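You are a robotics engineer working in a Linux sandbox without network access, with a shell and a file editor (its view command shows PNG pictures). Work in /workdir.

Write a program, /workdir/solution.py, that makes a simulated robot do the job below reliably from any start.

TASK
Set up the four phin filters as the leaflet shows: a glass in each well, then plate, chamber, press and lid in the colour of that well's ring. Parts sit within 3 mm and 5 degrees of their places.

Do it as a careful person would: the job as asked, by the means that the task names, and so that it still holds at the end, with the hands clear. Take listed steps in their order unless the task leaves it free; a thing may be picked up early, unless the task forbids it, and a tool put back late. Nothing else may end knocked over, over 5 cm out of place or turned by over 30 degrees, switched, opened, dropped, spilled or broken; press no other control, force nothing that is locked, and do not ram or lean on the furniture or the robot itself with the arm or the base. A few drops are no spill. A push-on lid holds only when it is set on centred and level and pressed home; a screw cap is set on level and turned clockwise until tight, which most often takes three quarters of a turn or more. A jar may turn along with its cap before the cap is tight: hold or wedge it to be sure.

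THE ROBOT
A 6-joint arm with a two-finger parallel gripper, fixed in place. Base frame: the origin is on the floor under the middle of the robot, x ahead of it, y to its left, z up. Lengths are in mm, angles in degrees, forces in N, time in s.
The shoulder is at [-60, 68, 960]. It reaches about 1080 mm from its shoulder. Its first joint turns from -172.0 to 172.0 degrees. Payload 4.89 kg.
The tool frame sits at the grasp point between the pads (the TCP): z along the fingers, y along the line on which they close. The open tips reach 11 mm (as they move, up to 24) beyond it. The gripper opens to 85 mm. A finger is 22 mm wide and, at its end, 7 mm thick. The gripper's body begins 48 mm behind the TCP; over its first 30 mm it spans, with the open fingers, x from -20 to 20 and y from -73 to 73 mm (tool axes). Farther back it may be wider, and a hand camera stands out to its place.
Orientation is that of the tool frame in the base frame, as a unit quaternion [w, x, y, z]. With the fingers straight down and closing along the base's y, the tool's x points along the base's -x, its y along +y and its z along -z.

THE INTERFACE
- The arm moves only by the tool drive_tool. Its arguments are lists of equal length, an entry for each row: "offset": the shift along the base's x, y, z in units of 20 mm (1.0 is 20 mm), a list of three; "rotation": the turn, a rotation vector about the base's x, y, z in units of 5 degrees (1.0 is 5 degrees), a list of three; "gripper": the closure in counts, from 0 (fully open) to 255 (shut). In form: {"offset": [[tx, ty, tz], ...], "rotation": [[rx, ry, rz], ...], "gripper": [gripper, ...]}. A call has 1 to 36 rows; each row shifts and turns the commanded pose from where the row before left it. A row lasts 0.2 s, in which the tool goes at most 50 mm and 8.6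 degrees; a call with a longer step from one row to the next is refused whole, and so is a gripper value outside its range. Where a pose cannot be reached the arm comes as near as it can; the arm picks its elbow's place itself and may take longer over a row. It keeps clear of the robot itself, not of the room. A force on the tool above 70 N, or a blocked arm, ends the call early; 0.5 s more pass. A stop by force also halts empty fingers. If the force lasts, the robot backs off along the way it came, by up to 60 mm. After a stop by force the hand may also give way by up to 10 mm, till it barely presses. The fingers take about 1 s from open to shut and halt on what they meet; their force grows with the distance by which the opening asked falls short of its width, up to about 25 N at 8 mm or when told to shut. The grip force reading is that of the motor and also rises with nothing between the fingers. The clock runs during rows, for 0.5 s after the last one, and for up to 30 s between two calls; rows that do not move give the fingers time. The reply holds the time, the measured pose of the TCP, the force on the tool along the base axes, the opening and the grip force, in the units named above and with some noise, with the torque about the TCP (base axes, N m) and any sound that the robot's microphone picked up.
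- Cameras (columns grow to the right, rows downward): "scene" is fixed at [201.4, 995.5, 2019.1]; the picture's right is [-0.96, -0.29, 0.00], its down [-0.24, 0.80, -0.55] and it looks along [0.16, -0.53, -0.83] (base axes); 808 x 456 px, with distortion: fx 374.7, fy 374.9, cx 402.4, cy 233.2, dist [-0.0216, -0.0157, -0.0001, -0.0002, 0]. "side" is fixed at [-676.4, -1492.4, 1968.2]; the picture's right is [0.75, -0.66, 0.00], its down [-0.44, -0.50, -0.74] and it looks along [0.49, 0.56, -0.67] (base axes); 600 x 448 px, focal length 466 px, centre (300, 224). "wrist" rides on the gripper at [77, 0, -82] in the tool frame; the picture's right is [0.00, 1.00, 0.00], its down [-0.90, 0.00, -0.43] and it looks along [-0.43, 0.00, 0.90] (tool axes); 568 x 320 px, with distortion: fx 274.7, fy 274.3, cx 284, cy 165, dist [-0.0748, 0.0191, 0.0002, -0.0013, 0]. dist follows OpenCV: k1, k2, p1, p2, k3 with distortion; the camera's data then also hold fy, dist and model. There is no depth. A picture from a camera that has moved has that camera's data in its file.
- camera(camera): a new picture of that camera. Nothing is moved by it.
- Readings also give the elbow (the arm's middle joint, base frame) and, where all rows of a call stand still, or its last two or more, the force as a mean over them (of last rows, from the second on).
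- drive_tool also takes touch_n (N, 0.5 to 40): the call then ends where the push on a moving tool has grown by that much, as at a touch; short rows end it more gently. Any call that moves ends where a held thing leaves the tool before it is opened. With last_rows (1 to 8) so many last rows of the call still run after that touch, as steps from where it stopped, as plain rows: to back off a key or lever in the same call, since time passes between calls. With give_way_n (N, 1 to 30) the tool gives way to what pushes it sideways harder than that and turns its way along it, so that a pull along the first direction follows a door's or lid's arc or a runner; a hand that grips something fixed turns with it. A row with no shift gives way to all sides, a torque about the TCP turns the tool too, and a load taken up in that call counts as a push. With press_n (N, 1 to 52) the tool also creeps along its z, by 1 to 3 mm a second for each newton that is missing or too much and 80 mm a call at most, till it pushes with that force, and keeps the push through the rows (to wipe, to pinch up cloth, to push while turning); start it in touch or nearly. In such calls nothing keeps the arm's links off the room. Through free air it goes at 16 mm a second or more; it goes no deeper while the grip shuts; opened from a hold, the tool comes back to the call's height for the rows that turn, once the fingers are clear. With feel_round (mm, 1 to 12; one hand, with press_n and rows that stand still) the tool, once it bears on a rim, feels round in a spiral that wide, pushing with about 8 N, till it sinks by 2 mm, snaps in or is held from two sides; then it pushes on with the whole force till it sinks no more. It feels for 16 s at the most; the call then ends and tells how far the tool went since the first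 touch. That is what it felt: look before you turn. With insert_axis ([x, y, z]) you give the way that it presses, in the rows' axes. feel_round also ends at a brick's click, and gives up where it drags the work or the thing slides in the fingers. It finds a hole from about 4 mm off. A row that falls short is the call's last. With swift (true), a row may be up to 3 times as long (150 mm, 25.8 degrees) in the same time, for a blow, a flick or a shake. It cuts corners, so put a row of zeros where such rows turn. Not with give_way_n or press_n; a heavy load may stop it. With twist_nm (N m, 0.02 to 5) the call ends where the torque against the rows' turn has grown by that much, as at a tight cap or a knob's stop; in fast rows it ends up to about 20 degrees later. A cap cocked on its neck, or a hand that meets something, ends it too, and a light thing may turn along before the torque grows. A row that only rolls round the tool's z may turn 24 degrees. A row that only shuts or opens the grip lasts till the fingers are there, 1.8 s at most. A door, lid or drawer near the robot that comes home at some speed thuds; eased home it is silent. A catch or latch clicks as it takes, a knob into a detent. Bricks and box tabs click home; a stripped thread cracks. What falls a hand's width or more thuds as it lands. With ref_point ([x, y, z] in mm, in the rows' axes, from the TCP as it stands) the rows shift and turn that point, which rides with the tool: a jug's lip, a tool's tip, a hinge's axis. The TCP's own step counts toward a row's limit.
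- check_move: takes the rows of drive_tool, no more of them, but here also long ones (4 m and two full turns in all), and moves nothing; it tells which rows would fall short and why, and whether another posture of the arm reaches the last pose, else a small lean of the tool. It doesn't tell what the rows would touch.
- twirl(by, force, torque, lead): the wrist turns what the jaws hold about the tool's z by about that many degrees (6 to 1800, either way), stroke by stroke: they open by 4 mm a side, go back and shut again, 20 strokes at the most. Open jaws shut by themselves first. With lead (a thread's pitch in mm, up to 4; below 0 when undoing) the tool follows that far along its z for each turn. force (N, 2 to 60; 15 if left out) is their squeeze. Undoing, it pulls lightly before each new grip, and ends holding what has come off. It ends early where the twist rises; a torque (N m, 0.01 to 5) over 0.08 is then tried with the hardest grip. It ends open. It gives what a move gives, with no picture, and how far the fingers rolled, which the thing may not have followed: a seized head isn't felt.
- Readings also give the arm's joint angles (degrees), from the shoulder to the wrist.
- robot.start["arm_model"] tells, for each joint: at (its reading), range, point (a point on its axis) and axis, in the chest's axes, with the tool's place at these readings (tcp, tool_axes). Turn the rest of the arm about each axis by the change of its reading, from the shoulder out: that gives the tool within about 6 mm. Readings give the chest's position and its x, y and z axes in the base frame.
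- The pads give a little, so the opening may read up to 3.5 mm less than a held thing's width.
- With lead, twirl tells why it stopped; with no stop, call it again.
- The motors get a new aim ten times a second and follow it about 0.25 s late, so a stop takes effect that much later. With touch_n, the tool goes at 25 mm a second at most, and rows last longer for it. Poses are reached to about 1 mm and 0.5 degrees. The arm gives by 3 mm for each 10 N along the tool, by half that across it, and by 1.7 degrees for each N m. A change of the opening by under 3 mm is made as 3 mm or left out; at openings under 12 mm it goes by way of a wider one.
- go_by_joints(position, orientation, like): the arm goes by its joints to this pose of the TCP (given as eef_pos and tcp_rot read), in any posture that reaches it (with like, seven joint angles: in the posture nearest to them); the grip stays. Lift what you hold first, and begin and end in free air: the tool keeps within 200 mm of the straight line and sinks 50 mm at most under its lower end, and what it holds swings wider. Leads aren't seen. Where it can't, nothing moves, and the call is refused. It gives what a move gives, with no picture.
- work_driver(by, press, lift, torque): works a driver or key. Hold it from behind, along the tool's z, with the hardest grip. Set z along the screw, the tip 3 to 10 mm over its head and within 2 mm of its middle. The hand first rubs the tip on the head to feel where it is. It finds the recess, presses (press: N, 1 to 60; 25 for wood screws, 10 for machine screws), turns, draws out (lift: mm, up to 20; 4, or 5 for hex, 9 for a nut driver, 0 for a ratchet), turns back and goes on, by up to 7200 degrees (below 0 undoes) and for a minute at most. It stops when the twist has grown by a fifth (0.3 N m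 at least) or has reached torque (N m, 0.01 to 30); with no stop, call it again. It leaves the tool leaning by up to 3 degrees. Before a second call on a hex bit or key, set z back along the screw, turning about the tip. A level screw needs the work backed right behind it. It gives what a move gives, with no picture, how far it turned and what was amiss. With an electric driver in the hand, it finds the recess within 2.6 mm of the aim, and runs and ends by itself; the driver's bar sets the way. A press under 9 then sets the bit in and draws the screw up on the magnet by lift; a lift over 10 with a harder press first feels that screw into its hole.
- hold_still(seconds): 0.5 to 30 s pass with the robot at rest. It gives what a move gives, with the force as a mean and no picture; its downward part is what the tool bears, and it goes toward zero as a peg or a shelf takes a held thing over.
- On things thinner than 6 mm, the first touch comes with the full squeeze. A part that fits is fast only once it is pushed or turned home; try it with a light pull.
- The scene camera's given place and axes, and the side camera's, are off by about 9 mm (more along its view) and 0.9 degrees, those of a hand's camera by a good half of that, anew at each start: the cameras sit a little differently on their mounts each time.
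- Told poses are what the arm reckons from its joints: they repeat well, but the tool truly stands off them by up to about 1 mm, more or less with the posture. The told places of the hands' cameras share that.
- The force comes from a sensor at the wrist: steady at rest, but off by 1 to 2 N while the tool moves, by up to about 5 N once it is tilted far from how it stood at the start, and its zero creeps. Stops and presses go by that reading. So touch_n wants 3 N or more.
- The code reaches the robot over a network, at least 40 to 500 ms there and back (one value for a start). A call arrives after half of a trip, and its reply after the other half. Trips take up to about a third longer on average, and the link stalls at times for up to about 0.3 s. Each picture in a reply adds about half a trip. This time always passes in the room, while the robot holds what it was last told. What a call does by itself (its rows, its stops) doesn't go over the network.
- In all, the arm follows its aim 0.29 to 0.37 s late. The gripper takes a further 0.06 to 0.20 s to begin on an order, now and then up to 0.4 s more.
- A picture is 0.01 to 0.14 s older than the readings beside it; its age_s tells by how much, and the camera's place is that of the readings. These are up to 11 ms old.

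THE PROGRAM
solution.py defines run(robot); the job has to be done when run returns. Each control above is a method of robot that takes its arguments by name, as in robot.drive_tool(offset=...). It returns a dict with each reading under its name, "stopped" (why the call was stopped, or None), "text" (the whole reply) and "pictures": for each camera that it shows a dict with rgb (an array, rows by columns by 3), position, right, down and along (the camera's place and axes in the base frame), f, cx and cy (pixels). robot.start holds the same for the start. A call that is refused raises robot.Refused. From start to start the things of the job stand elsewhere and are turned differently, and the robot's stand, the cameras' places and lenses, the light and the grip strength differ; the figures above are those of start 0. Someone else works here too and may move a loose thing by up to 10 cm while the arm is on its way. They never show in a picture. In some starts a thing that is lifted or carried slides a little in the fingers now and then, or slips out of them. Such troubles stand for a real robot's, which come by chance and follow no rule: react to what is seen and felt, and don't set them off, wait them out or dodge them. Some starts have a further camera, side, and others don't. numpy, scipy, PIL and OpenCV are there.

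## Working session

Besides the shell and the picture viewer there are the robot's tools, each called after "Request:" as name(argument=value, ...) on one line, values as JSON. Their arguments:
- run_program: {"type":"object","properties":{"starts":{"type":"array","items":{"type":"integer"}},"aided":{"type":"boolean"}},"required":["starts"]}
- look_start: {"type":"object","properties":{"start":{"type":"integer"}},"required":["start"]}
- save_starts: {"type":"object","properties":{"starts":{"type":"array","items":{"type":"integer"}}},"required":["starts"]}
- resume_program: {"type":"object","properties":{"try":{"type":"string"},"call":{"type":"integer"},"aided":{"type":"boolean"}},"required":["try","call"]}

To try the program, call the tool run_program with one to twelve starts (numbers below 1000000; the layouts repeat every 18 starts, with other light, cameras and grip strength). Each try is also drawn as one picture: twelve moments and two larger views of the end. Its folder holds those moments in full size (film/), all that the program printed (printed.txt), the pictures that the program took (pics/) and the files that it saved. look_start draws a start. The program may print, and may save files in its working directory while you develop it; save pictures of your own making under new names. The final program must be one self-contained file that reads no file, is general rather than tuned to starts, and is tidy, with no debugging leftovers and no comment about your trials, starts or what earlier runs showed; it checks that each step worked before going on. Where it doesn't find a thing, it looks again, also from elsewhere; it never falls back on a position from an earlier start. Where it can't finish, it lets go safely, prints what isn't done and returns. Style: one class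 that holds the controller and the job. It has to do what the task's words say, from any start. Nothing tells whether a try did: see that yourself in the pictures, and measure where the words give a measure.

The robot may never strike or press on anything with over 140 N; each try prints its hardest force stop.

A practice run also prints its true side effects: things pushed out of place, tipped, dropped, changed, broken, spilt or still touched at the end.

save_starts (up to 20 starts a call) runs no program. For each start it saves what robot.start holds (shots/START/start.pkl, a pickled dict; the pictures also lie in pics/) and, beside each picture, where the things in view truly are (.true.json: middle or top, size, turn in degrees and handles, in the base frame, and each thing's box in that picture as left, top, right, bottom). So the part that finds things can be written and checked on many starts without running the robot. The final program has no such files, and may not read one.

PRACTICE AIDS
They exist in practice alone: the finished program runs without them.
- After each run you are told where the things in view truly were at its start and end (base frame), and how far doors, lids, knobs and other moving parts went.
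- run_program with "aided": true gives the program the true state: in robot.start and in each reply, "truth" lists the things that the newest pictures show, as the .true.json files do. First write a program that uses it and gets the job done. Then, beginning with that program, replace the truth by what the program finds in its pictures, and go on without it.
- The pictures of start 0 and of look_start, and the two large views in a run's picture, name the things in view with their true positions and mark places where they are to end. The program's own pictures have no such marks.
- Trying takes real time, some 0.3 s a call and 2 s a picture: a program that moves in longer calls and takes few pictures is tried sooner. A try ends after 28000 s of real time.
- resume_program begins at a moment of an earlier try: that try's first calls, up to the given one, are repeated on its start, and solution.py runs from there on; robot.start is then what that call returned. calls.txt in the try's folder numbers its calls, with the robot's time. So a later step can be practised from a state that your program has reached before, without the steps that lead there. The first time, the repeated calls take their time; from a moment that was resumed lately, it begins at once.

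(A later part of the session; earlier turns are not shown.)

Request:
run_program(starts=[100,101,102,103,104,105,106,107,108,109,110,111])

```text
start 100: the program ran to its end; ended at 1047 s after 505 calls; force stops 0; side effects: none; picture: runs/017_start100/film.png
truly, at the start (base frame, mm): phin carrier middle [507.0, 421.0, 743.0], turned -86.0 degrees; phin glass middle [605.0, 228.0, 772.0], turned -93.0 degrees; red phin plate middle [595.0, 754.0, 743.0], turned -86.0 degrees; red phin chamber middle [452.0, 139.0, 761.0], turned -93.0 degrees; red phin press middle [531.0, 600.0, 755.0], turned -86.0 degrees; red phin lid middle [371.0, 788.0, 746.0], turned -86.0 degrees; phin glass middle [599.0, 130.0, 772.0], turned -93.0 degrees; gold phin plate middle [601.0, 654.0, 743.0], turned -86.0 degrees; gold phin chamber middle [528.0, 183.0, 761.0], turned -93.0 degrees; gold phin press middle [525.0, 700.0, 755.0], turned -86.0 degrees; gold phin lid middle [375.0, 94.0, 746.0], turned -93.0 degrees; phin glass middle [594.0, 32.0, 772.0], turned -93.0 degrees; blue phin plate middle [455.0, 645.0, 743.0], turned -86.0 degrees; blue phin chamber middle [446.0, 41.0, 761.0], turned -93.0 degrees; blue phin press middle [377.0, 690.0, 755.0], turned -86.0 degrees; blue phin lid middle [381.0, 192.0, 746.0], turned -93.0 degrees
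truly, at the end (base frame, mm): phin carrier middle [507.0, 421.0, 743.0], turned -86.0 degrees; phin glass middle [451.0, 469.0, 780.0], turned -92.0 degrees; red phin plate middle [555.0, 476.0, 819.0], turned -92.0 degrees; red phin chamber middle [555.0, 477.0, 846.0], turned -70.0 degrees; red phin press middle [556.0, 476.0, 843.0], turned -63.0 degrees; red phin lid middle [555.0, 476.0, 879.0], turned -113.0 degrees; phin glass middle [555.0, 476.0, 780.0], turned -79.0 degrees; gold phin plate middle [562.0, 373.0, 819.0], turned -99.0 degrees; gold phin chamber middle [563.0, 373.0, 846.0], turned -77.0 degrees; gold phin press middle [562.0, 373.0, 843.0], turned -109.0 degrees; gold phin lid middle [562.0, 373.0, 879.0], turned -77.0 degrees; phin glass middle [458.0, 365.0, 780.0], turned -49.0 degrees; blue phin plate middle [451.0, 469.0, 819.0], turned -96.0 degrees; blue phin chamber middle [451.0, 470.0, 846.0], turned -54.0 degrees; blue phin press middle [450.0, 470.0, 843.0], turned -107.0 degrees; blue phin lid middle [451.0, 469.0, 879.0], turned -74.0 degrees
 281.8 p35 RESEAT green glass
layers [5, 5, 5, 5] sim 1047 real 639 pics 125

start 101: the program ran to its end; ended at 1000 s after 517 calls; force stops 0; side effects: none; picture: runs/017_start101/film.png
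truly, at the start (base frame, mm): phin carrier middle [650.0, 399.0, 743.0], turned -88.0 degrees; phin glass middle [695.0, 229.0, 772.0], turned -88.0 degrees; red phin plate middle [704.0, 752.0, 743.0], turned -87.0 degrees; red phin chamber middle [551.0, 125.0, 761.0], turned -88.0 degrees; red phin press middle [639.0, 599.0, 755.0], turned -87.0 degrees; red phin lid middle [481.0, 789.0, 746.0], turned -87.0 degrees; phin glass middle [699.0, 131.0, 772.0], turned -88.0 degrees; gold phin plate middle [709.0, 652.0, 743.0], turned -87.0 degrees; gold phin chamber middle [623.0, 177.0, 761.0], turned -88.0 degrees; gold phin press middle [634.0, 699.0, 755.0], turned -87.0 degrees; gold phin lid middle [479.0, 73.0, 746.0], turned -88.0 degrees; phin glass middle [703.0, 33.0, 772.0], turned -88.0 degrees; blue phin plate middle [563.0, 645.0, 743.0], turned -87.0 degrees; blue phin chamber middle [555.0, 27.0, 761.0], turned -88.0 degrees; blue phin press middle [486.0, 692.0, 755.0], turned -87.0 degrees; blue phin lid middle [475.0, 171.0, 746.0], turned -88.0 degrees
truly, at the end (base frame, mm): phin carrier middle [650.0, 399.0, 743.0], turned -88.0 degrees; phin glass middle [596.0, 450.0, 780.0], turned -88.0 degrees; red phin plate middle [699.0, 453.0, 819.0], turned -102.0 degrees; red phin chamber middle [700.0, 453.0, 846.0], turned -63.0 degrees; red phin press middle [699.0, 452.0, 843.0], turned -92.0 degrees; red phin lid middle [699.0, 453.0, 879.0], turned -112.0 degrees; phin glass middle [699.0, 453.0, 780.0], turned -82.0 degrees; gold phin plate middle [704.0, 349.0, 819.0], turned -107.0 degrees; gold phin chamber middle [704.0, 349.0, 846.0], turned -79.0 degrees; gold phin press middle [703.0, 349.0, 843.0], turned -109.0 degrees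; gold phin lid middle [703.0, 350.0, 879.0], turned -70.0 degrees; phin glass middle [599.0, 344.0, 780.0], turned -55.0 degrees; blue phin plate middle [595.0, 449.0, 819.0], turned -94.0 degrees; blue phin chamber middle [595.0, 449.0, 846.0], turned -48.0 degrees; blue phin press middle [595.0, 449.0, 843.0], turned -107.0 degrees; blue phin lid middle [595.0, 449.0, 879.0], turned -68.0 degrees
 872.0 p106 RESEAT blue lid
layers [5, 5, 5, 5] sim 1000 real 613 pics 126

start 102: the program ran to its end; ended at 1371 s after 613 calls; force stops 0; side effects: none; picture: runs/017_start102/film.png
truly, at the start (base frame, mm): phin carrier middle [603.0, 419.0, 743.0], turned -7.0 degrees; phin glass middle [719.0, 235.0, 772.0], turned -92.0 degrees; red phin plate middle [711.0, 752.0, 743.0], turned -88.0 degrees; red phin chamber middle [567.0, 143.0, 761.0], turned -92.0 degrees; red phin press middle [642.0, 600.0, 755.0], turned -88.0 degrees; red phin lid middle [488.0, 793.0, 746.0], turned -88.0 degrees; phin glass middle [715.0, 137.0, 772.0], turned -92.0 degrees; gold phin plate middle [714.0, 652.0, 743.0], turned -88.0 degrees; gold phin chamber middle [643.0, 189.0, 761.0], turned -92.0 degrees; gold phin press middle [639.0, 700.0, 755.0], turned -88.0 degrees; gold phin lid middle [492.0, 96.0, 746.0], turned -92.0 degrees; phin glass middle [712.0, 39.0, 772.0], turned -92.0 degrees; blue phin plate middle [568.0, 648.0, 743.0], turned -88.0 degrees; blue phin chamber middle [564.0, 45.0, 761.0], turned -92.0 degrees; blue phin press middle [491.0, 695.0, 755.0], turned -88.0 degrees; blue phin lid middle [495.0, 194.0, 746.0], turned -92.0 degrees
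truly, at the end (base frame, mm): phin carrier middle [603.0, 419.0, 743.0], turned -7.0 degrees; phin glass middle [649.0, 361.0, 780.0], turned 36.0 degrees; red phin plate middle [558.0, 476.0, 819.0], turned -105.0 degrees; red phin chamber middle [557.0, 477.0, 846.0], turned -68.0 degrees; red phin press middle [556.0, 476.0, 843.0], turned -95.0 degrees; red phin lid middle [557.0, 476.0, 879.0], turned -105.0 degrees; phin glass middle [660.0, 465.0, 780.0], turned -85.0 degrees; gold phin plate middle [661.0, 465.0, 819.0], turned -91.0 degrees; gold phin chamber middle [660.0, 465.0, 846.0], turned -74.0 degrees; gold phin press middle [660.0, 464.0, 843.0], turned -101.0 degrees; gold phin lid middle [660.0, 464.0, 879.0], turned -65.0 degrees; phin glass middle [544.0, 373.0, 780.0], turned -54.0 degrees; blue phin plate middle [545.0, 373.0, 819.0], turned -99.0 degrees; blue phin chamber middle [545.0, 373.0, 846.0], turned -65.0 degrees; blue phin press middle [545.0, 374.0, 843.0], turned -111.0 degrees; blue phin lid middle [545.0, 373.0, 879.0], turned -74.0 degrees
layers [5, 5, 5, 5] sim 1371 real 886 pics 163

start 103: the program ran to its end; ended at 1002 s after 497 calls; force stops 0; side effects: none; picture: runs/017_start103/film.png
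truly, at the start (base frame, mm): phin carrier middle [686.0, 366.0, 743.0], turned -172.0 degrees; phin glass middle [767.0, 178.0, 772.0], turned -90.0 degrees; red phin plate middle [758.0, 692.0, 743.0], turned -90.0 degrees; red phin chamber middle [619.0, 54.0, 761.0], turned 179.0 degrees; red phin press middle [685.0, 542.0, 755.0], turned -90.0 degrees; red phin lid middle [537.0, 740.0, 746.0], turned -90.0 degrees; phin glass middle [767.0, 80.0, 772.0], turned -90.0 degrees; gold phin plate middle [758.0, 592.0, 743.0], turned -90.0 degrees; gold phin chamber middle [693.0, 129.0, 761.0], turned -90.0 degrees; gold phin press middle [685.0, 642.0, 755.0], turned -90.0 degrees; gold phin lid middle [545.0, 31.0, 746.0], turned -90.0 degrees; phin glass middle [767.0, -18.0, 772.0], turned -90.0 degrees; blue phin plate middle [612.0, 592.0, 743.0], turned -90.0 degrees; blue phin chamber middle [619.0, -18.0, 761.0], turned -90.0 degrees; blue phin press middle [537.0, 642.0, 755.0], turned -90.0 degrees; blue phin lid middle [545.0, 129.0, 746.0], turned -90.0 degrees
truly, at the end (base frame, mm): phin carrier middle [686.0, 366.0, 743.0], turned -172.0 degrees; phin glass middle [627.0, 409.0, 780.0], turned -103.0 degrees; red phin plate middle [745.0, 321.0, 819.0], turned -126.0 degrees; red phin chamber middle [745.0, 321.0, 846.0], turned -166.0 degrees; red phin press middle [745.0, 321.0, 843.0], turned -85.0 degrees; red phin lid middle [744.0, 321.0, 879.0], turned -125.0 degrees; phin glass middle [731.0, 425.0, 780.0], turned -94.0 degrees; gold phin plate middle [643.0, 307.0, 819.0], turned -103.0 degrees; gold phin chamber middle [643.0, 307.0, 846.0], turned -73.0 degrees; gold phin press middle [643.0, 307.0, 843.0], turned -112.0 degrees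; gold phin lid middle [642.0, 307.0, 879.0], turned -63.0 degrees; phin glass middle [642.0, 307.0, 780.0], turned -62.0 degrees; blue phin plate middle [731.0, 425.0, 819.0], turned -107.0 degrees; blue phin chamber middle [730.0, 424.0, 846.0], turned -8.0 degrees; blue phin press middle [730.0, 424.0, 843.0], turned -106.0 degrees; blue phin lid middle [730.0, 424.0, 879.0], turned -77.0 degrees
layers [5, 5, 5, 5] sim 1002 real 640 pics 122

start 104: the program ran to its end; ended at 1087 s after 559 calls; force stops 0; side effects: none; picture: runs/017_start104/film.png
truly, at the start (base frame, mm): phin carrier middle [589.0, 464.0, 743.0], turned -101.0 degrees; phin glass middle [667.0, 278.0, 772.0], turned -90.0 degrees; red phin plate middle [664.0, 798.0, 743.0], turned -93.0 degrees; red phin chamber middle [519.0, 180.0, 761.0], turned -90.0 degrees; red phin press middle [584.0, 652.0, 755.0], turned -93.0 degrees; red phin lid middle [445.0, 857.0, 746.0], turned -93.0 degrees; phin glass middle [667.0, 180.0, 772.0], turned -90.0 degrees; gold phin plate middle [659.0, 699.0, 743.0], turned -93.0 degrees; gold phin chamber middle [593.0, 229.0, 761.0], turned -90.0 degrees; gold phin press middle [588.0, 752.0, 755.0], turned -93.0 degrees; gold phin lid middle [445.0, 131.0, 746.0], turned -90.0 degrees; phin glass middle [667.0, 82.0, 772.0], turned -90.0 degrees; blue phin plate middle [513.0, 706.0, 743.0], turned -93.0 degrees; blue phin chamber middle [519.0, 82.0, 761.0], turned -90.0 degrees; blue phin press middle [441.0, 759.0, 755.0], turned -93.0 degrees; blue phin lid middle [445.0, 229.0, 746.0], turned -90.0 degrees
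truly, at the end (base frame, mm): phin carrier middle [589.0, 464.0, 743.0], turned -101.0 degrees; phin glass middle [630.0, 403.0, 780.0], turned -77.0 degrees; red phin plate middle [649.0, 505.0, 819.0], turned -113.0 degrees; red phin chamber middle [649.0, 506.0, 846.0], turned -69.0 degrees; red phin press middle [649.0, 507.0, 843.0], turned -82.0 degrees; red phin lid middle [648.0, 505.0, 879.0], turned -122.0 degrees; phin glass middle [649.0, 506.0, 780.0], turned -79.0 degrees; gold phin plate middle [629.0, 402.0, 819.0], turned -107.0 degrees; gold phin chamber middle [629.0, 403.0, 846.0], turned -74.0 degrees; gold phin press middle [629.0, 403.0, 843.0], turned -106.0 degrees; gold phin lid middle [629.0, 403.0, 879.0], turned -73.0 degrees; phin glass middle [547.0, 525.0, 780.0], turned -53.0 degrees; blue phin plate middle [547.0, 525.0, 819.0], turned -106.0 degrees; blue phin chamber middle [547.0, 525.0, 846.0], turned -53.0 degrees; blue phin press middle [546.0, 525.0, 843.0], turned -106.0 degrees; blue phin lid middle [547.0, 525.0, 879.0], turned -75.0 degrees
 116.7 p18 RESEAT blue glass
 455.2 p58 RESEAT red plate
 914.8 p110 RESEAT blue lid
layers [5, 5, 5, 5] sim 1087 real 658 pics 135

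start 105: the program ran to its end; ended at 1081 s after 497 calls; force stops 0; side effects: none; picture: runs/017_start105/film.png
truly, at the start (base frame, mm): phin carrier middle [618.0, 476.0, 743.0], turned -85.0 degrees; phin glass middle [657.0, 290.0, 772.0], turned -87.0 degrees; red phin plate middle [663.0, 800.0, 743.0], turned -90.0 degrees; red phin chamber middle [515.0, 185.0, 761.0], turned -87.0 degrees; red phin press middle [590.0, 650.0, 755.0], turned -90.0 degrees; red phin lid middle [442.0, 848.0, 746.0], turned -90.0 degrees; phin glass middle [663.0, 192.0, 772.0], turned -87.0 degrees; gold phin plate middle [663.0, 700.0, 743.0], turned -90.0 degrees; gold phin chamber middle [586.0, 237.0, 761.0], turned -87.0 degrees; gold phin press middle [590.0, 750.0, 755.0], turned -90.0 degrees; gold phin lid middle [443.0, 132.0, 746.0], turned -87.0 degrees; phin glass middle [668.0, 94.0, 772.0], turned -87.0 degrees; blue phin plate middle [517.0, 700.0, 743.0], turned -90.0 degrees; blue phin chamber middle [520.0, 87.0, 761.0], turned -87.0 degrees; blue phin press middle [442.0, 750.0, 755.0], turned -90.0 degrees; blue phin lid middle [438.0, 230.0, 746.0], turned -87.0 degrees
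truly, at the end (base frame, mm): phin carrier middle [618.0, 476.0, 743.0], turned -85.0 degrees; phin glass middle [561.0, 523.0, 780.0], turned -81.0 degrees; red phin plate middle [665.0, 533.0, 819.0], turned -114.0 degrees; red phin chamber middle [665.0, 533.0, 846.0], turned -65.0 degrees; red phin press middle [664.0, 534.0, 843.0], turned -79.0 degrees; red phin lid middle [664.0, 533.0, 879.0], turned -119.0 degrees; phin glass middle [665.0, 533.0, 780.0], turned -86.0 degrees; gold phin plate middle [675.0, 429.0, 819.0], turned -100.0 degrees; gold phin chamber middle [675.0, 429.0, 846.0], turned -72.0 degrees; gold phin press middle [674.0, 429.0, 843.0], turned -104.0 degrees; gold phin lid middle [675.0, 429.0, 879.0], turned -72.0 degrees; phin glass middle [570.0, 420.0, 780.0], turned -58.0 degrees; blue phin plate middle [561.0, 522.0, 819.0], turned -104.0 degrees; blue phin chamber middle [561.0, 523.0, 846.0], turned -51.0 degrees; blue phin press middle [561.0, 523.0, 843.0], turned -103.0 degrees; blue phin lid middle [560.0, 523.0, 879.0], turned -71.0 degrees
layers [5, 5, 5, 5] sim 1081 real 636 pics 122

start 106: the program ran to its end; ended at 970 s after 494 calls; force stops 0; side effects: none; picture: runs/017_start106/film.png
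truly, at the start (base frame, mm): phin carrier middle [632.0, 406.0, 743.0], turned -84.0 degrees; phin glass middle [650.0, 230.0, 772.0], turned -88.0 degrees; red phin plate middle [648.0, 748.0, 743.0], turned -87.0 degrees; red phin chamber middle [506.0, 127.0, 761.0], turned -88.0 degrees; red phin press middle [583.0, 595.0, 755.0], turned -87.0 degrees; red phin lid middle [425.0, 785.0, 746.0], turned -87.0 degrees; phin glass middle [654.0, 132.0, 772.0], turned -88.0 degrees; gold phin plate middle [653.0, 648.0, 743.0], turned -87.0 degrees; gold phin chamber middle [577.0, 157.0, 761.0], turned -16.0 degrees; gold phin press middle [578.0, 694.0, 755.0], turned -87.0 degrees; gold phin lid middle [433.0, 75.0, 746.0], turned -88.0 degrees; phin glass middle [657.0, 34.0, 772.0], turned -88.0 degrees; blue phin plate middle [507.0, 641.0, 743.0], turned -87.0 degrees; blue phin chamber middle [509.0, 29.0, 761.0], turned -88.0 degrees; blue phin press middle [430.0, 687.0, 755.0], turned -87.0 degrees; blue phin lid middle [430.0, 173.0, 746.0], turned -88.0 degrees
truly, at the end (base frame, mm): phin carrier middle [632.0, 406.0, 743.0], turned -84.0 degrees; phin glass middle [575.0, 453.0, 780.0], turned -87.0 degrees; red phin plate middle [679.0, 463.0, 819.0], turned -100.0 degrees; red phin chamber middle [679.0, 464.0, 846.0], turned -71.0 degrees; red phin press middle [679.0, 463.0, 843.0], turned -91.0 degrees; red phin lid middle [678.0, 463.0, 879.0], turned -121.0 degrees; phin glass middle [679.0, 463.0, 780.0], turned -81.0 degrees; gold phin plate middle [688.0, 359.0, 819.0], turned -106.0 degrees; gold phin chamber middle [689.0, 360.0, 846.0], turned -6.0 degrees; gold phin press middle [688.0, 359.0, 843.0], turned -107.0 degrees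; gold phin lid middle [688.0, 359.0, 879.0], turned -69.0 degrees; phin glass middle [585.0, 349.0, 780.0], turned -55.0 degrees; blue phin plate middle [576.0, 453.0, 819.0], turned -106.0 degrees; blue phin chamber middle [575.0, 453.0, 846.0], turned -48.0 degrees; blue phin press middle [576.0, 453.0, 843.0], turned -106.0 degrees; blue phin lid middle [575.0, 452.0, 879.0], turned -76.0 degrees
layers [5, 5, 5, 5] sim 970 real 577 pics 120

start 107: the program ran to its end; ended at 1143 s after 517 calls; force stops 0; side effects: none; picture: runs/017_start107/film.png
truly, at the start (base frame, mm): phin carrier middle [689.0, 434.0, 743.0], turned -92.0 degrees; phin glass middle [692.0, 237.0, 772.0], turned -87.0 degrees; red phin plate middle [711.0, 749.0, 743.0], turned -90.0 degrees; red phin chamber middle [549.0, 132.0, 761.0], turned -87.0 degrees; red phin press middle [637.0, 600.0, 755.0], turned -90.0 degrees; red phin lid middle [490.0, 799.0, 746.0], turned -90.0 degrees; phin glass middle [696.0, 139.0, 772.0], turned -87.0 degrees; gold phin plate middle [710.0, 649.0, 743.0], turned -90.0 degrees; gold phin chamber middle [620.0, 185.0, 761.0], turned -87.0 degrees; gold phin press middle [638.0, 700.0, 755.0], turned -90.0 degrees; gold phin lid middle [477.0, 80.0, 746.0], turned -87.0 degrees; phin glass middle [701.0, 41.0, 772.0], turned -87.0 degrees; blue phin plate middle [564.0, 650.0, 743.0], turned -90.0 degrees; blue phin chamber middle [553.0, 34.0, 761.0], turned -87.0 degrees; blue phin press middle [490.0, 701.0, 755.0], turned -90.0 degrees; blue phin lid middle [472.0, 178.0, 746.0], turned -87.0 degrees
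truly, at the end (base frame, mm): phin carrier middle [689.0, 434.0, 743.0], turned -92.0 degrees; phin glass middle [638.0, 487.0, 780.0], turned -87.0 degrees; red phin plate middle [742.0, 484.0, 819.0], turned -106.0 degrees; red phin chamber middle [742.0, 484.0, 846.0], turned -72.0 degrees; red phin lid middle [741.0, 483.0, 879.0], turned -115.0 degrees; phin glass middle [741.0, 484.0, 780.0], turned -82.0 degrees; gold phin plate middle [739.0, 381.0, 819.0], turned -101.0 degrees; gold phin chamber middle [739.0, 380.0, 846.0], turned -77.0 degrees; gold phin lid middle [738.0, 380.0, 879.0], turned -69.0 degrees; phin glass middle [635.0, 383.0, 780.0], turned -54.0 degrees; blue phin plate middle [637.0, 486.0, 819.0], turned -99.0 degrees; blue phin chamber middle [637.0, 487.0, 846.0], turned -48.0 degrees; blue phin lid middle [638.0, 487.0, 879.0], turned -68.0 degrees; phin glass middle [739.0, 380.0, 780.0], turned -68.0 degrees; green phin plate middle [635.0, 383.0, 819.0], turned -117.0 degrees; green phin chamber middle [635.0, 383.0, 846.0], turned -84.0 degrees
 992.6 p106 RESEAT blue lid
layers [5, 5, 5, 5] sim 1143 real 659 pics 126

start 108: the program ran to its end; ended at 1180 s after 582 calls; force stops 0; side effects: none; picture: runs/017_start108/film.png
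truly, at the start (base frame, mm): phin carrier middle [516.0, 514.0, 743.0], turned 100.0 degrees; phin glass middle [618.0, 327.0, 772.0], turned -88.0 degrees; red phin plate middle [610.0, 844.0, 743.0], turned -90.0 degrees; red phin chamber middle [474.0, 224.0, 761.0], turned -88.0 degrees; red phin press middle [536.0, 695.0, 755.0], turned -90.0 degrees; red phin lid middle [389.0, 893.0, 746.0], turned -90.0 degrees; phin glass middle [622.0, 229.0, 772.0], turned -88.0 degrees; gold phin plate middle [609.0, 744.0, 743.0], turned -90.0 degrees; gold phin chamber middle [546.0, 275.0, 761.0], turned -88.0 degrees; gold phin press middle [537.0, 795.0, 755.0], turned -90.0 degrees; gold phin lid middle [402.0, 172.0, 746.0], turned -88.0 degrees; phin glass middle [625.0, 131.0, 772.0], turned -88.0 degrees; blue phin plate middle [463.0, 745.0, 743.0], turned -90.0 degrees; blue phin chamber middle [477.0, 126.0, 761.0], turned -88.0 degrees; blue phin press middle [389.0, 795.0, 755.0], turned -90.0 degrees; blue phin lid middle [398.0, 270.0, 746.0], turned -88.0 degrees
truly, at the end (base frame, mm): phin carrier middle [516.0, 514.0, 743.0], turned 100.0 degrees; phin glass middle [456.0, 555.0, 780.0], turned -64.0 degrees; red phin plate middle [473.0, 453.0, 819.0], turned -110.0 degrees; red phin chamber middle [474.0, 453.0, 846.0], turned -71.0 degrees; red phin press middle [474.0, 453.0, 843.0], turned -73.0 degrees; red phin lid middle [474.0, 452.0, 879.0], turned -115.0 degrees; phin glass middle [558.0, 574.0, 780.0], turned -70.0 degrees; gold phin plate middle [455.0, 555.0, 819.0], turned -86.0 degrees; gold phin chamber middle [456.0, 556.0, 846.0], turned -64.0 degrees; gold phin press middle [455.0, 555.0, 843.0], turned -95.0 degrees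; gold phin lid middle [456.0, 555.0, 879.0], turned -64.0 degrees; phin glass middle [576.0, 471.0, 780.0], turned -55.0 degrees; blue phin plate middle [576.0, 470.0, 819.0], turned -104.0 degrees; blue phin chamber middle [576.0, 471.0, 846.0], turned -66.0 degrees; blue phin press middle [577.0, 472.0, 843.0], turned -121.0 degrees; blue phin lid middle [577.0, 471.0, 879.0], turned -84.0 degrees
 217.5 p28 RESEAT blue glass
 352.1 p43 RESEAT blue plate
 959.5 p110 RESEAT green lid
1043.2 p120 RESEAT blue lid
layers [5, 5, 5, 5] sim 1180 real 677 pics 140

start 109: the program ran to its end; ended at 987 s after 500 calls; force stops 0; side effects: none; picture: runs/017_start109/film.png
truly, at the start (base frame, mm): phin carrier middle [588.0, 418.0, 743.0], turned -84.0 degrees; phin glass middle [612.0, 222.0, 772.0], turned -92.0 degrees; red phin plate middle [613.0, 750.0, 743.0], turned -90.0 degrees; red phin chamber middle [460.0, 130.0, 761.0], turned -92.0 degrees; red phin press middle [540.0, 600.0, 755.0], turned -90.0 degrees; red phin lid middle [392.0, 798.0, 746.0], turned -90.0 degrees; phin glass middle [608.0, 124.0, 772.0], turned -92.0 degrees; gold phin plate middle [613.0, 650.0, 743.0], turned -90.0 degrees; gold phin chamber middle [536.0, 176.0, 761.0], turned -92.0 degrees; gold phin press middle [540.0, 700.0, 755.0], turned -90.0 degrees; gold phin lid middle [384.0, 84.0, 746.0], turned -92.0 degrees; phin glass middle [604.0, 26.0, 772.0], turned -92.0 degrees; blue phin plate middle [467.0, 650.0, 743.0], turned -90.0 degrees; blue phin chamber middle [456.0, 32.0, 761.0], turned -92.0 degrees; blue phin press middle [392.0, 700.0, 755.0], turned -90.0 degrees; blue phin lid middle [388.0, 182.0, 746.0], turned -92.0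 degrees
truly, at the end (base frame, mm): phin carrier middle [588.0, 418.0, 743.0], turned -84.0 degrees; phin glass middle [530.0, 464.0, 780.0], turned -77.0 degrees; red phin plate middle [633.0, 475.0, 819.0], turned -100.0 degrees; red phin chamber middle [633.0, 476.0, 846.0], turned -73.0 degrees; red phin press middle [633.0, 475.0, 843.0], turned -91.0 degrees; red phin lid middle [633.0, 475.0, 879.0], turned -121.0 degrees; phin glass middle [633.0, 475.0, 780.0], turned -83.0 degrees; gold phin plate middle [646.0, 372.0, 819.0], turned -107.0 degrees; gold phin chamber middle [645.0, 372.0, 846.0], turned -80.0 degrees; gold phin press middle [645.0, 372.0, 843.0], turned -118.0 degrees; gold phin lid middle [645.0, 372.0, 879.0], turned -70.0 degrees; phin glass middle [541.0, 360.0, 780.0], turned -56.0 degrees; blue phin plate middle [530.0, 464.0, 819.0], turned -105.0 degrees; blue phin chamber middle [530.0, 464.0, 846.0], turned -48.0 degrees; blue phin press middle [530.0, 464.0, 843.0], turned -105.0 degrees; blue phin lid middle [530.0, 464.0, 879.0], turned -78.0 degrees
 936.6 p113 RESEAT red lid
layers [5, 5, 5, 5] sim 987 real 588 pics 123

start 110: the program ran to its end; ended at 903 s after 478 calls; force stops 0; side effects: none; picture: runs/017_start110/film.png
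truly, at the start (base frame, mm): phin carrier middle [524.0, 370.0, 743.0], turned -94.0 degrees; phin glass middle [608.0, 166.0, 772.0], turned -93.0 degrees; red phin plate middle [614.0, 691.0, 743.0], turned -91.0 degrees; red phin chamber middle [455.0, 76.0, 761.0], turned -93.0 degrees; red phin press middle [537.0, 543.0, 755.0], turned -91.0 degrees; red phin lid middle [394.0, 744.0, 746.0], turned -91.0 degrees; phin glass middle [603.0, 68.0, 772.0], turned -93.0 degrees; gold phin plate middle [612.0, 591.0, 743.0], turned -91.0 degrees; gold phin chamber middle [531.0, 121.0, 761.0], turned -93.0 degrees; gold phin press middle [540.0, 643.0, 755.0], turned -91.0 degrees; gold phin lid middle [379.0, 31.0, 746.0], turned -93.0 degrees; phin glass middle [598.0, -29.0, 772.0], turned -93.0 degrees; blue phin plate middle [466.0, 595.0, 743.0], turned -91.0 degrees; blue phin chamber middle [450.0, -22.0, 761.0], turned -93.0 degrees; blue phin press middle [392.0, 646.0, 755.0], turned -91.0 degrees; blue phin lid middle [384.0, 129.0, 746.0], turned -93.0 degrees
truly, at the end (base frame, mm): phin carrier middle [524.0, 370.0, 743.0], turned -94.0 degrees; phin glass middle [475.0, 426.0, 780.0], turned -77.0 degrees; red phin plate middle [580.0, 419.0, 819.0], turned -103.0 degrees; red phin chamber middle [579.0, 419.0, 846.0], turned -64.0 degrees; red phin press middle [579.0, 419.0, 843.0], turned -63.0 degrees; red phin lid middle [579.0, 419.0, 879.0], turned -123.0 degrees; phin glass middle [579.0, 419.0, 780.0], turned -84.0 degrees; gold phin plate middle [573.0, 315.0, 819.0], turned -110.0 degrees; gold phin chamber middle [572.0, 315.0, 846.0], turned -71.0 degrees; gold phin press middle [572.0, 315.0, 843.0], turned -109.0 degrees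; gold phin lid middle [571.0, 315.0, 879.0], turned -72.0 degrees; phin glass middle [572.0, 315.0, 780.0], turned -61.0 degrees; blue phin plate middle [474.0, 426.0, 819.0], turned -106.0 degrees; blue phin chamber middle [475.0, 426.0, 846.0], turned -47.0 degrees; blue phin press middle [475.0, 426.0, 843.0], turned -106.0 degrees; blue phin lid middle [474.0, 426.0, 879.0], turned -67.0 degrees
layers [5, 5, 5, 5] sim 903 real 553 pics 118

start 111: the program ran to its end; ended at 997 s after 500 calls; force stops 0; side effects: none; picture: runs/017_start111/film.png
truly, at the start (base frame, mm): phin carrier middle [531.0, 466.0, 743.0], turned -93.0 degrees; phin glass middle [618.0, 270.0, 772.0], turned -89.0 degrees; red phin plate middle [630.0, 786.0, 743.0], turned -96.0 degrees; red phin chamber middle [473.0, 169.0, 761.0], turned -89.0 degrees; red phin press middle [543.0, 643.0, 755.0], turned -96.0 degrees; red phin lid middle [415.0, 855.0, 746.0], turned -96.0 degrees; phin glass middle [621.0, 172.0, 772.0], turned -89.0 degrees; gold phin plate middle [620.0, 686.0, 743.0], turned -96.0 degrees; gold phin chamber middle [545.0, 219.0, 761.0], turned -89.0 degrees; gold phin press middle [552.0, 743.0, 755.0], turned -96.0 degrees; gold phin lid middle [400.0, 118.0, 746.0], turned -89.0 degrees; phin glass middle [623.0, 74.0, 772.0], turned -89.0 degrees; blue phin plate middle [475.0, 700.0, 743.0], turned -96.0 degrees; blue phin chamber middle [475.0, 71.0, 761.0], turned -89.0 degrees; blue phin press middle [405.0, 757.0, 755.0], turned -96.0 degrees; blue phin lid middle [397.0, 216.0, 746.0], turned -89.0 degrees
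truly, at the end (base frame, mm): phin carrier middle [531.0, 466.0, 743.0], turned -93.0 degrees; phin glass middle [481.0, 521.0, 780.0], turned -72.0 degrees; red phin plate middle [585.0, 515.0, 819.0], turned -131.0 degrees; red phin chamber middle [585.0, 515.0, 846.0], turned -61.0 degrees; red phin press middle [585.0, 514.0, 843.0], turned -61.0 degrees; red phin lid middle [585.0, 514.0, 879.0], turned -120.0 degrees; phin glass middle [585.0, 515.0, 780.0], turned -74.0 degrees; gold phin plate middle [579.0, 411.0, 819.0], turned -101.0 degrees; gold phin chamber middle [579.0, 411.0, 846.0], turned -104.0 degrees; gold phin press middle [579.0, 411.0, 843.0], turned -118.0 degrees; gold phin lid middle [579.0, 410.0, 879.0], turned -71.0 degrees; phin glass middle [580.0, 412.0, 780.0], turned -62.0 degrees; blue phin plate middle [482.0, 520.0, 819.0], turned -105.0 degrees; blue phin chamber middle [482.0, 520.0, 846.0], turned -47.0 degrees; blue phin press middle [482.0, 519.0, 843.0], turned -114.0 degrees; blue phin lid middle [481.0, 520.0, 879.0], turned -67.0 degrees
layers [5, 5, 5, 5] sim 997 real 626 pics 123
```

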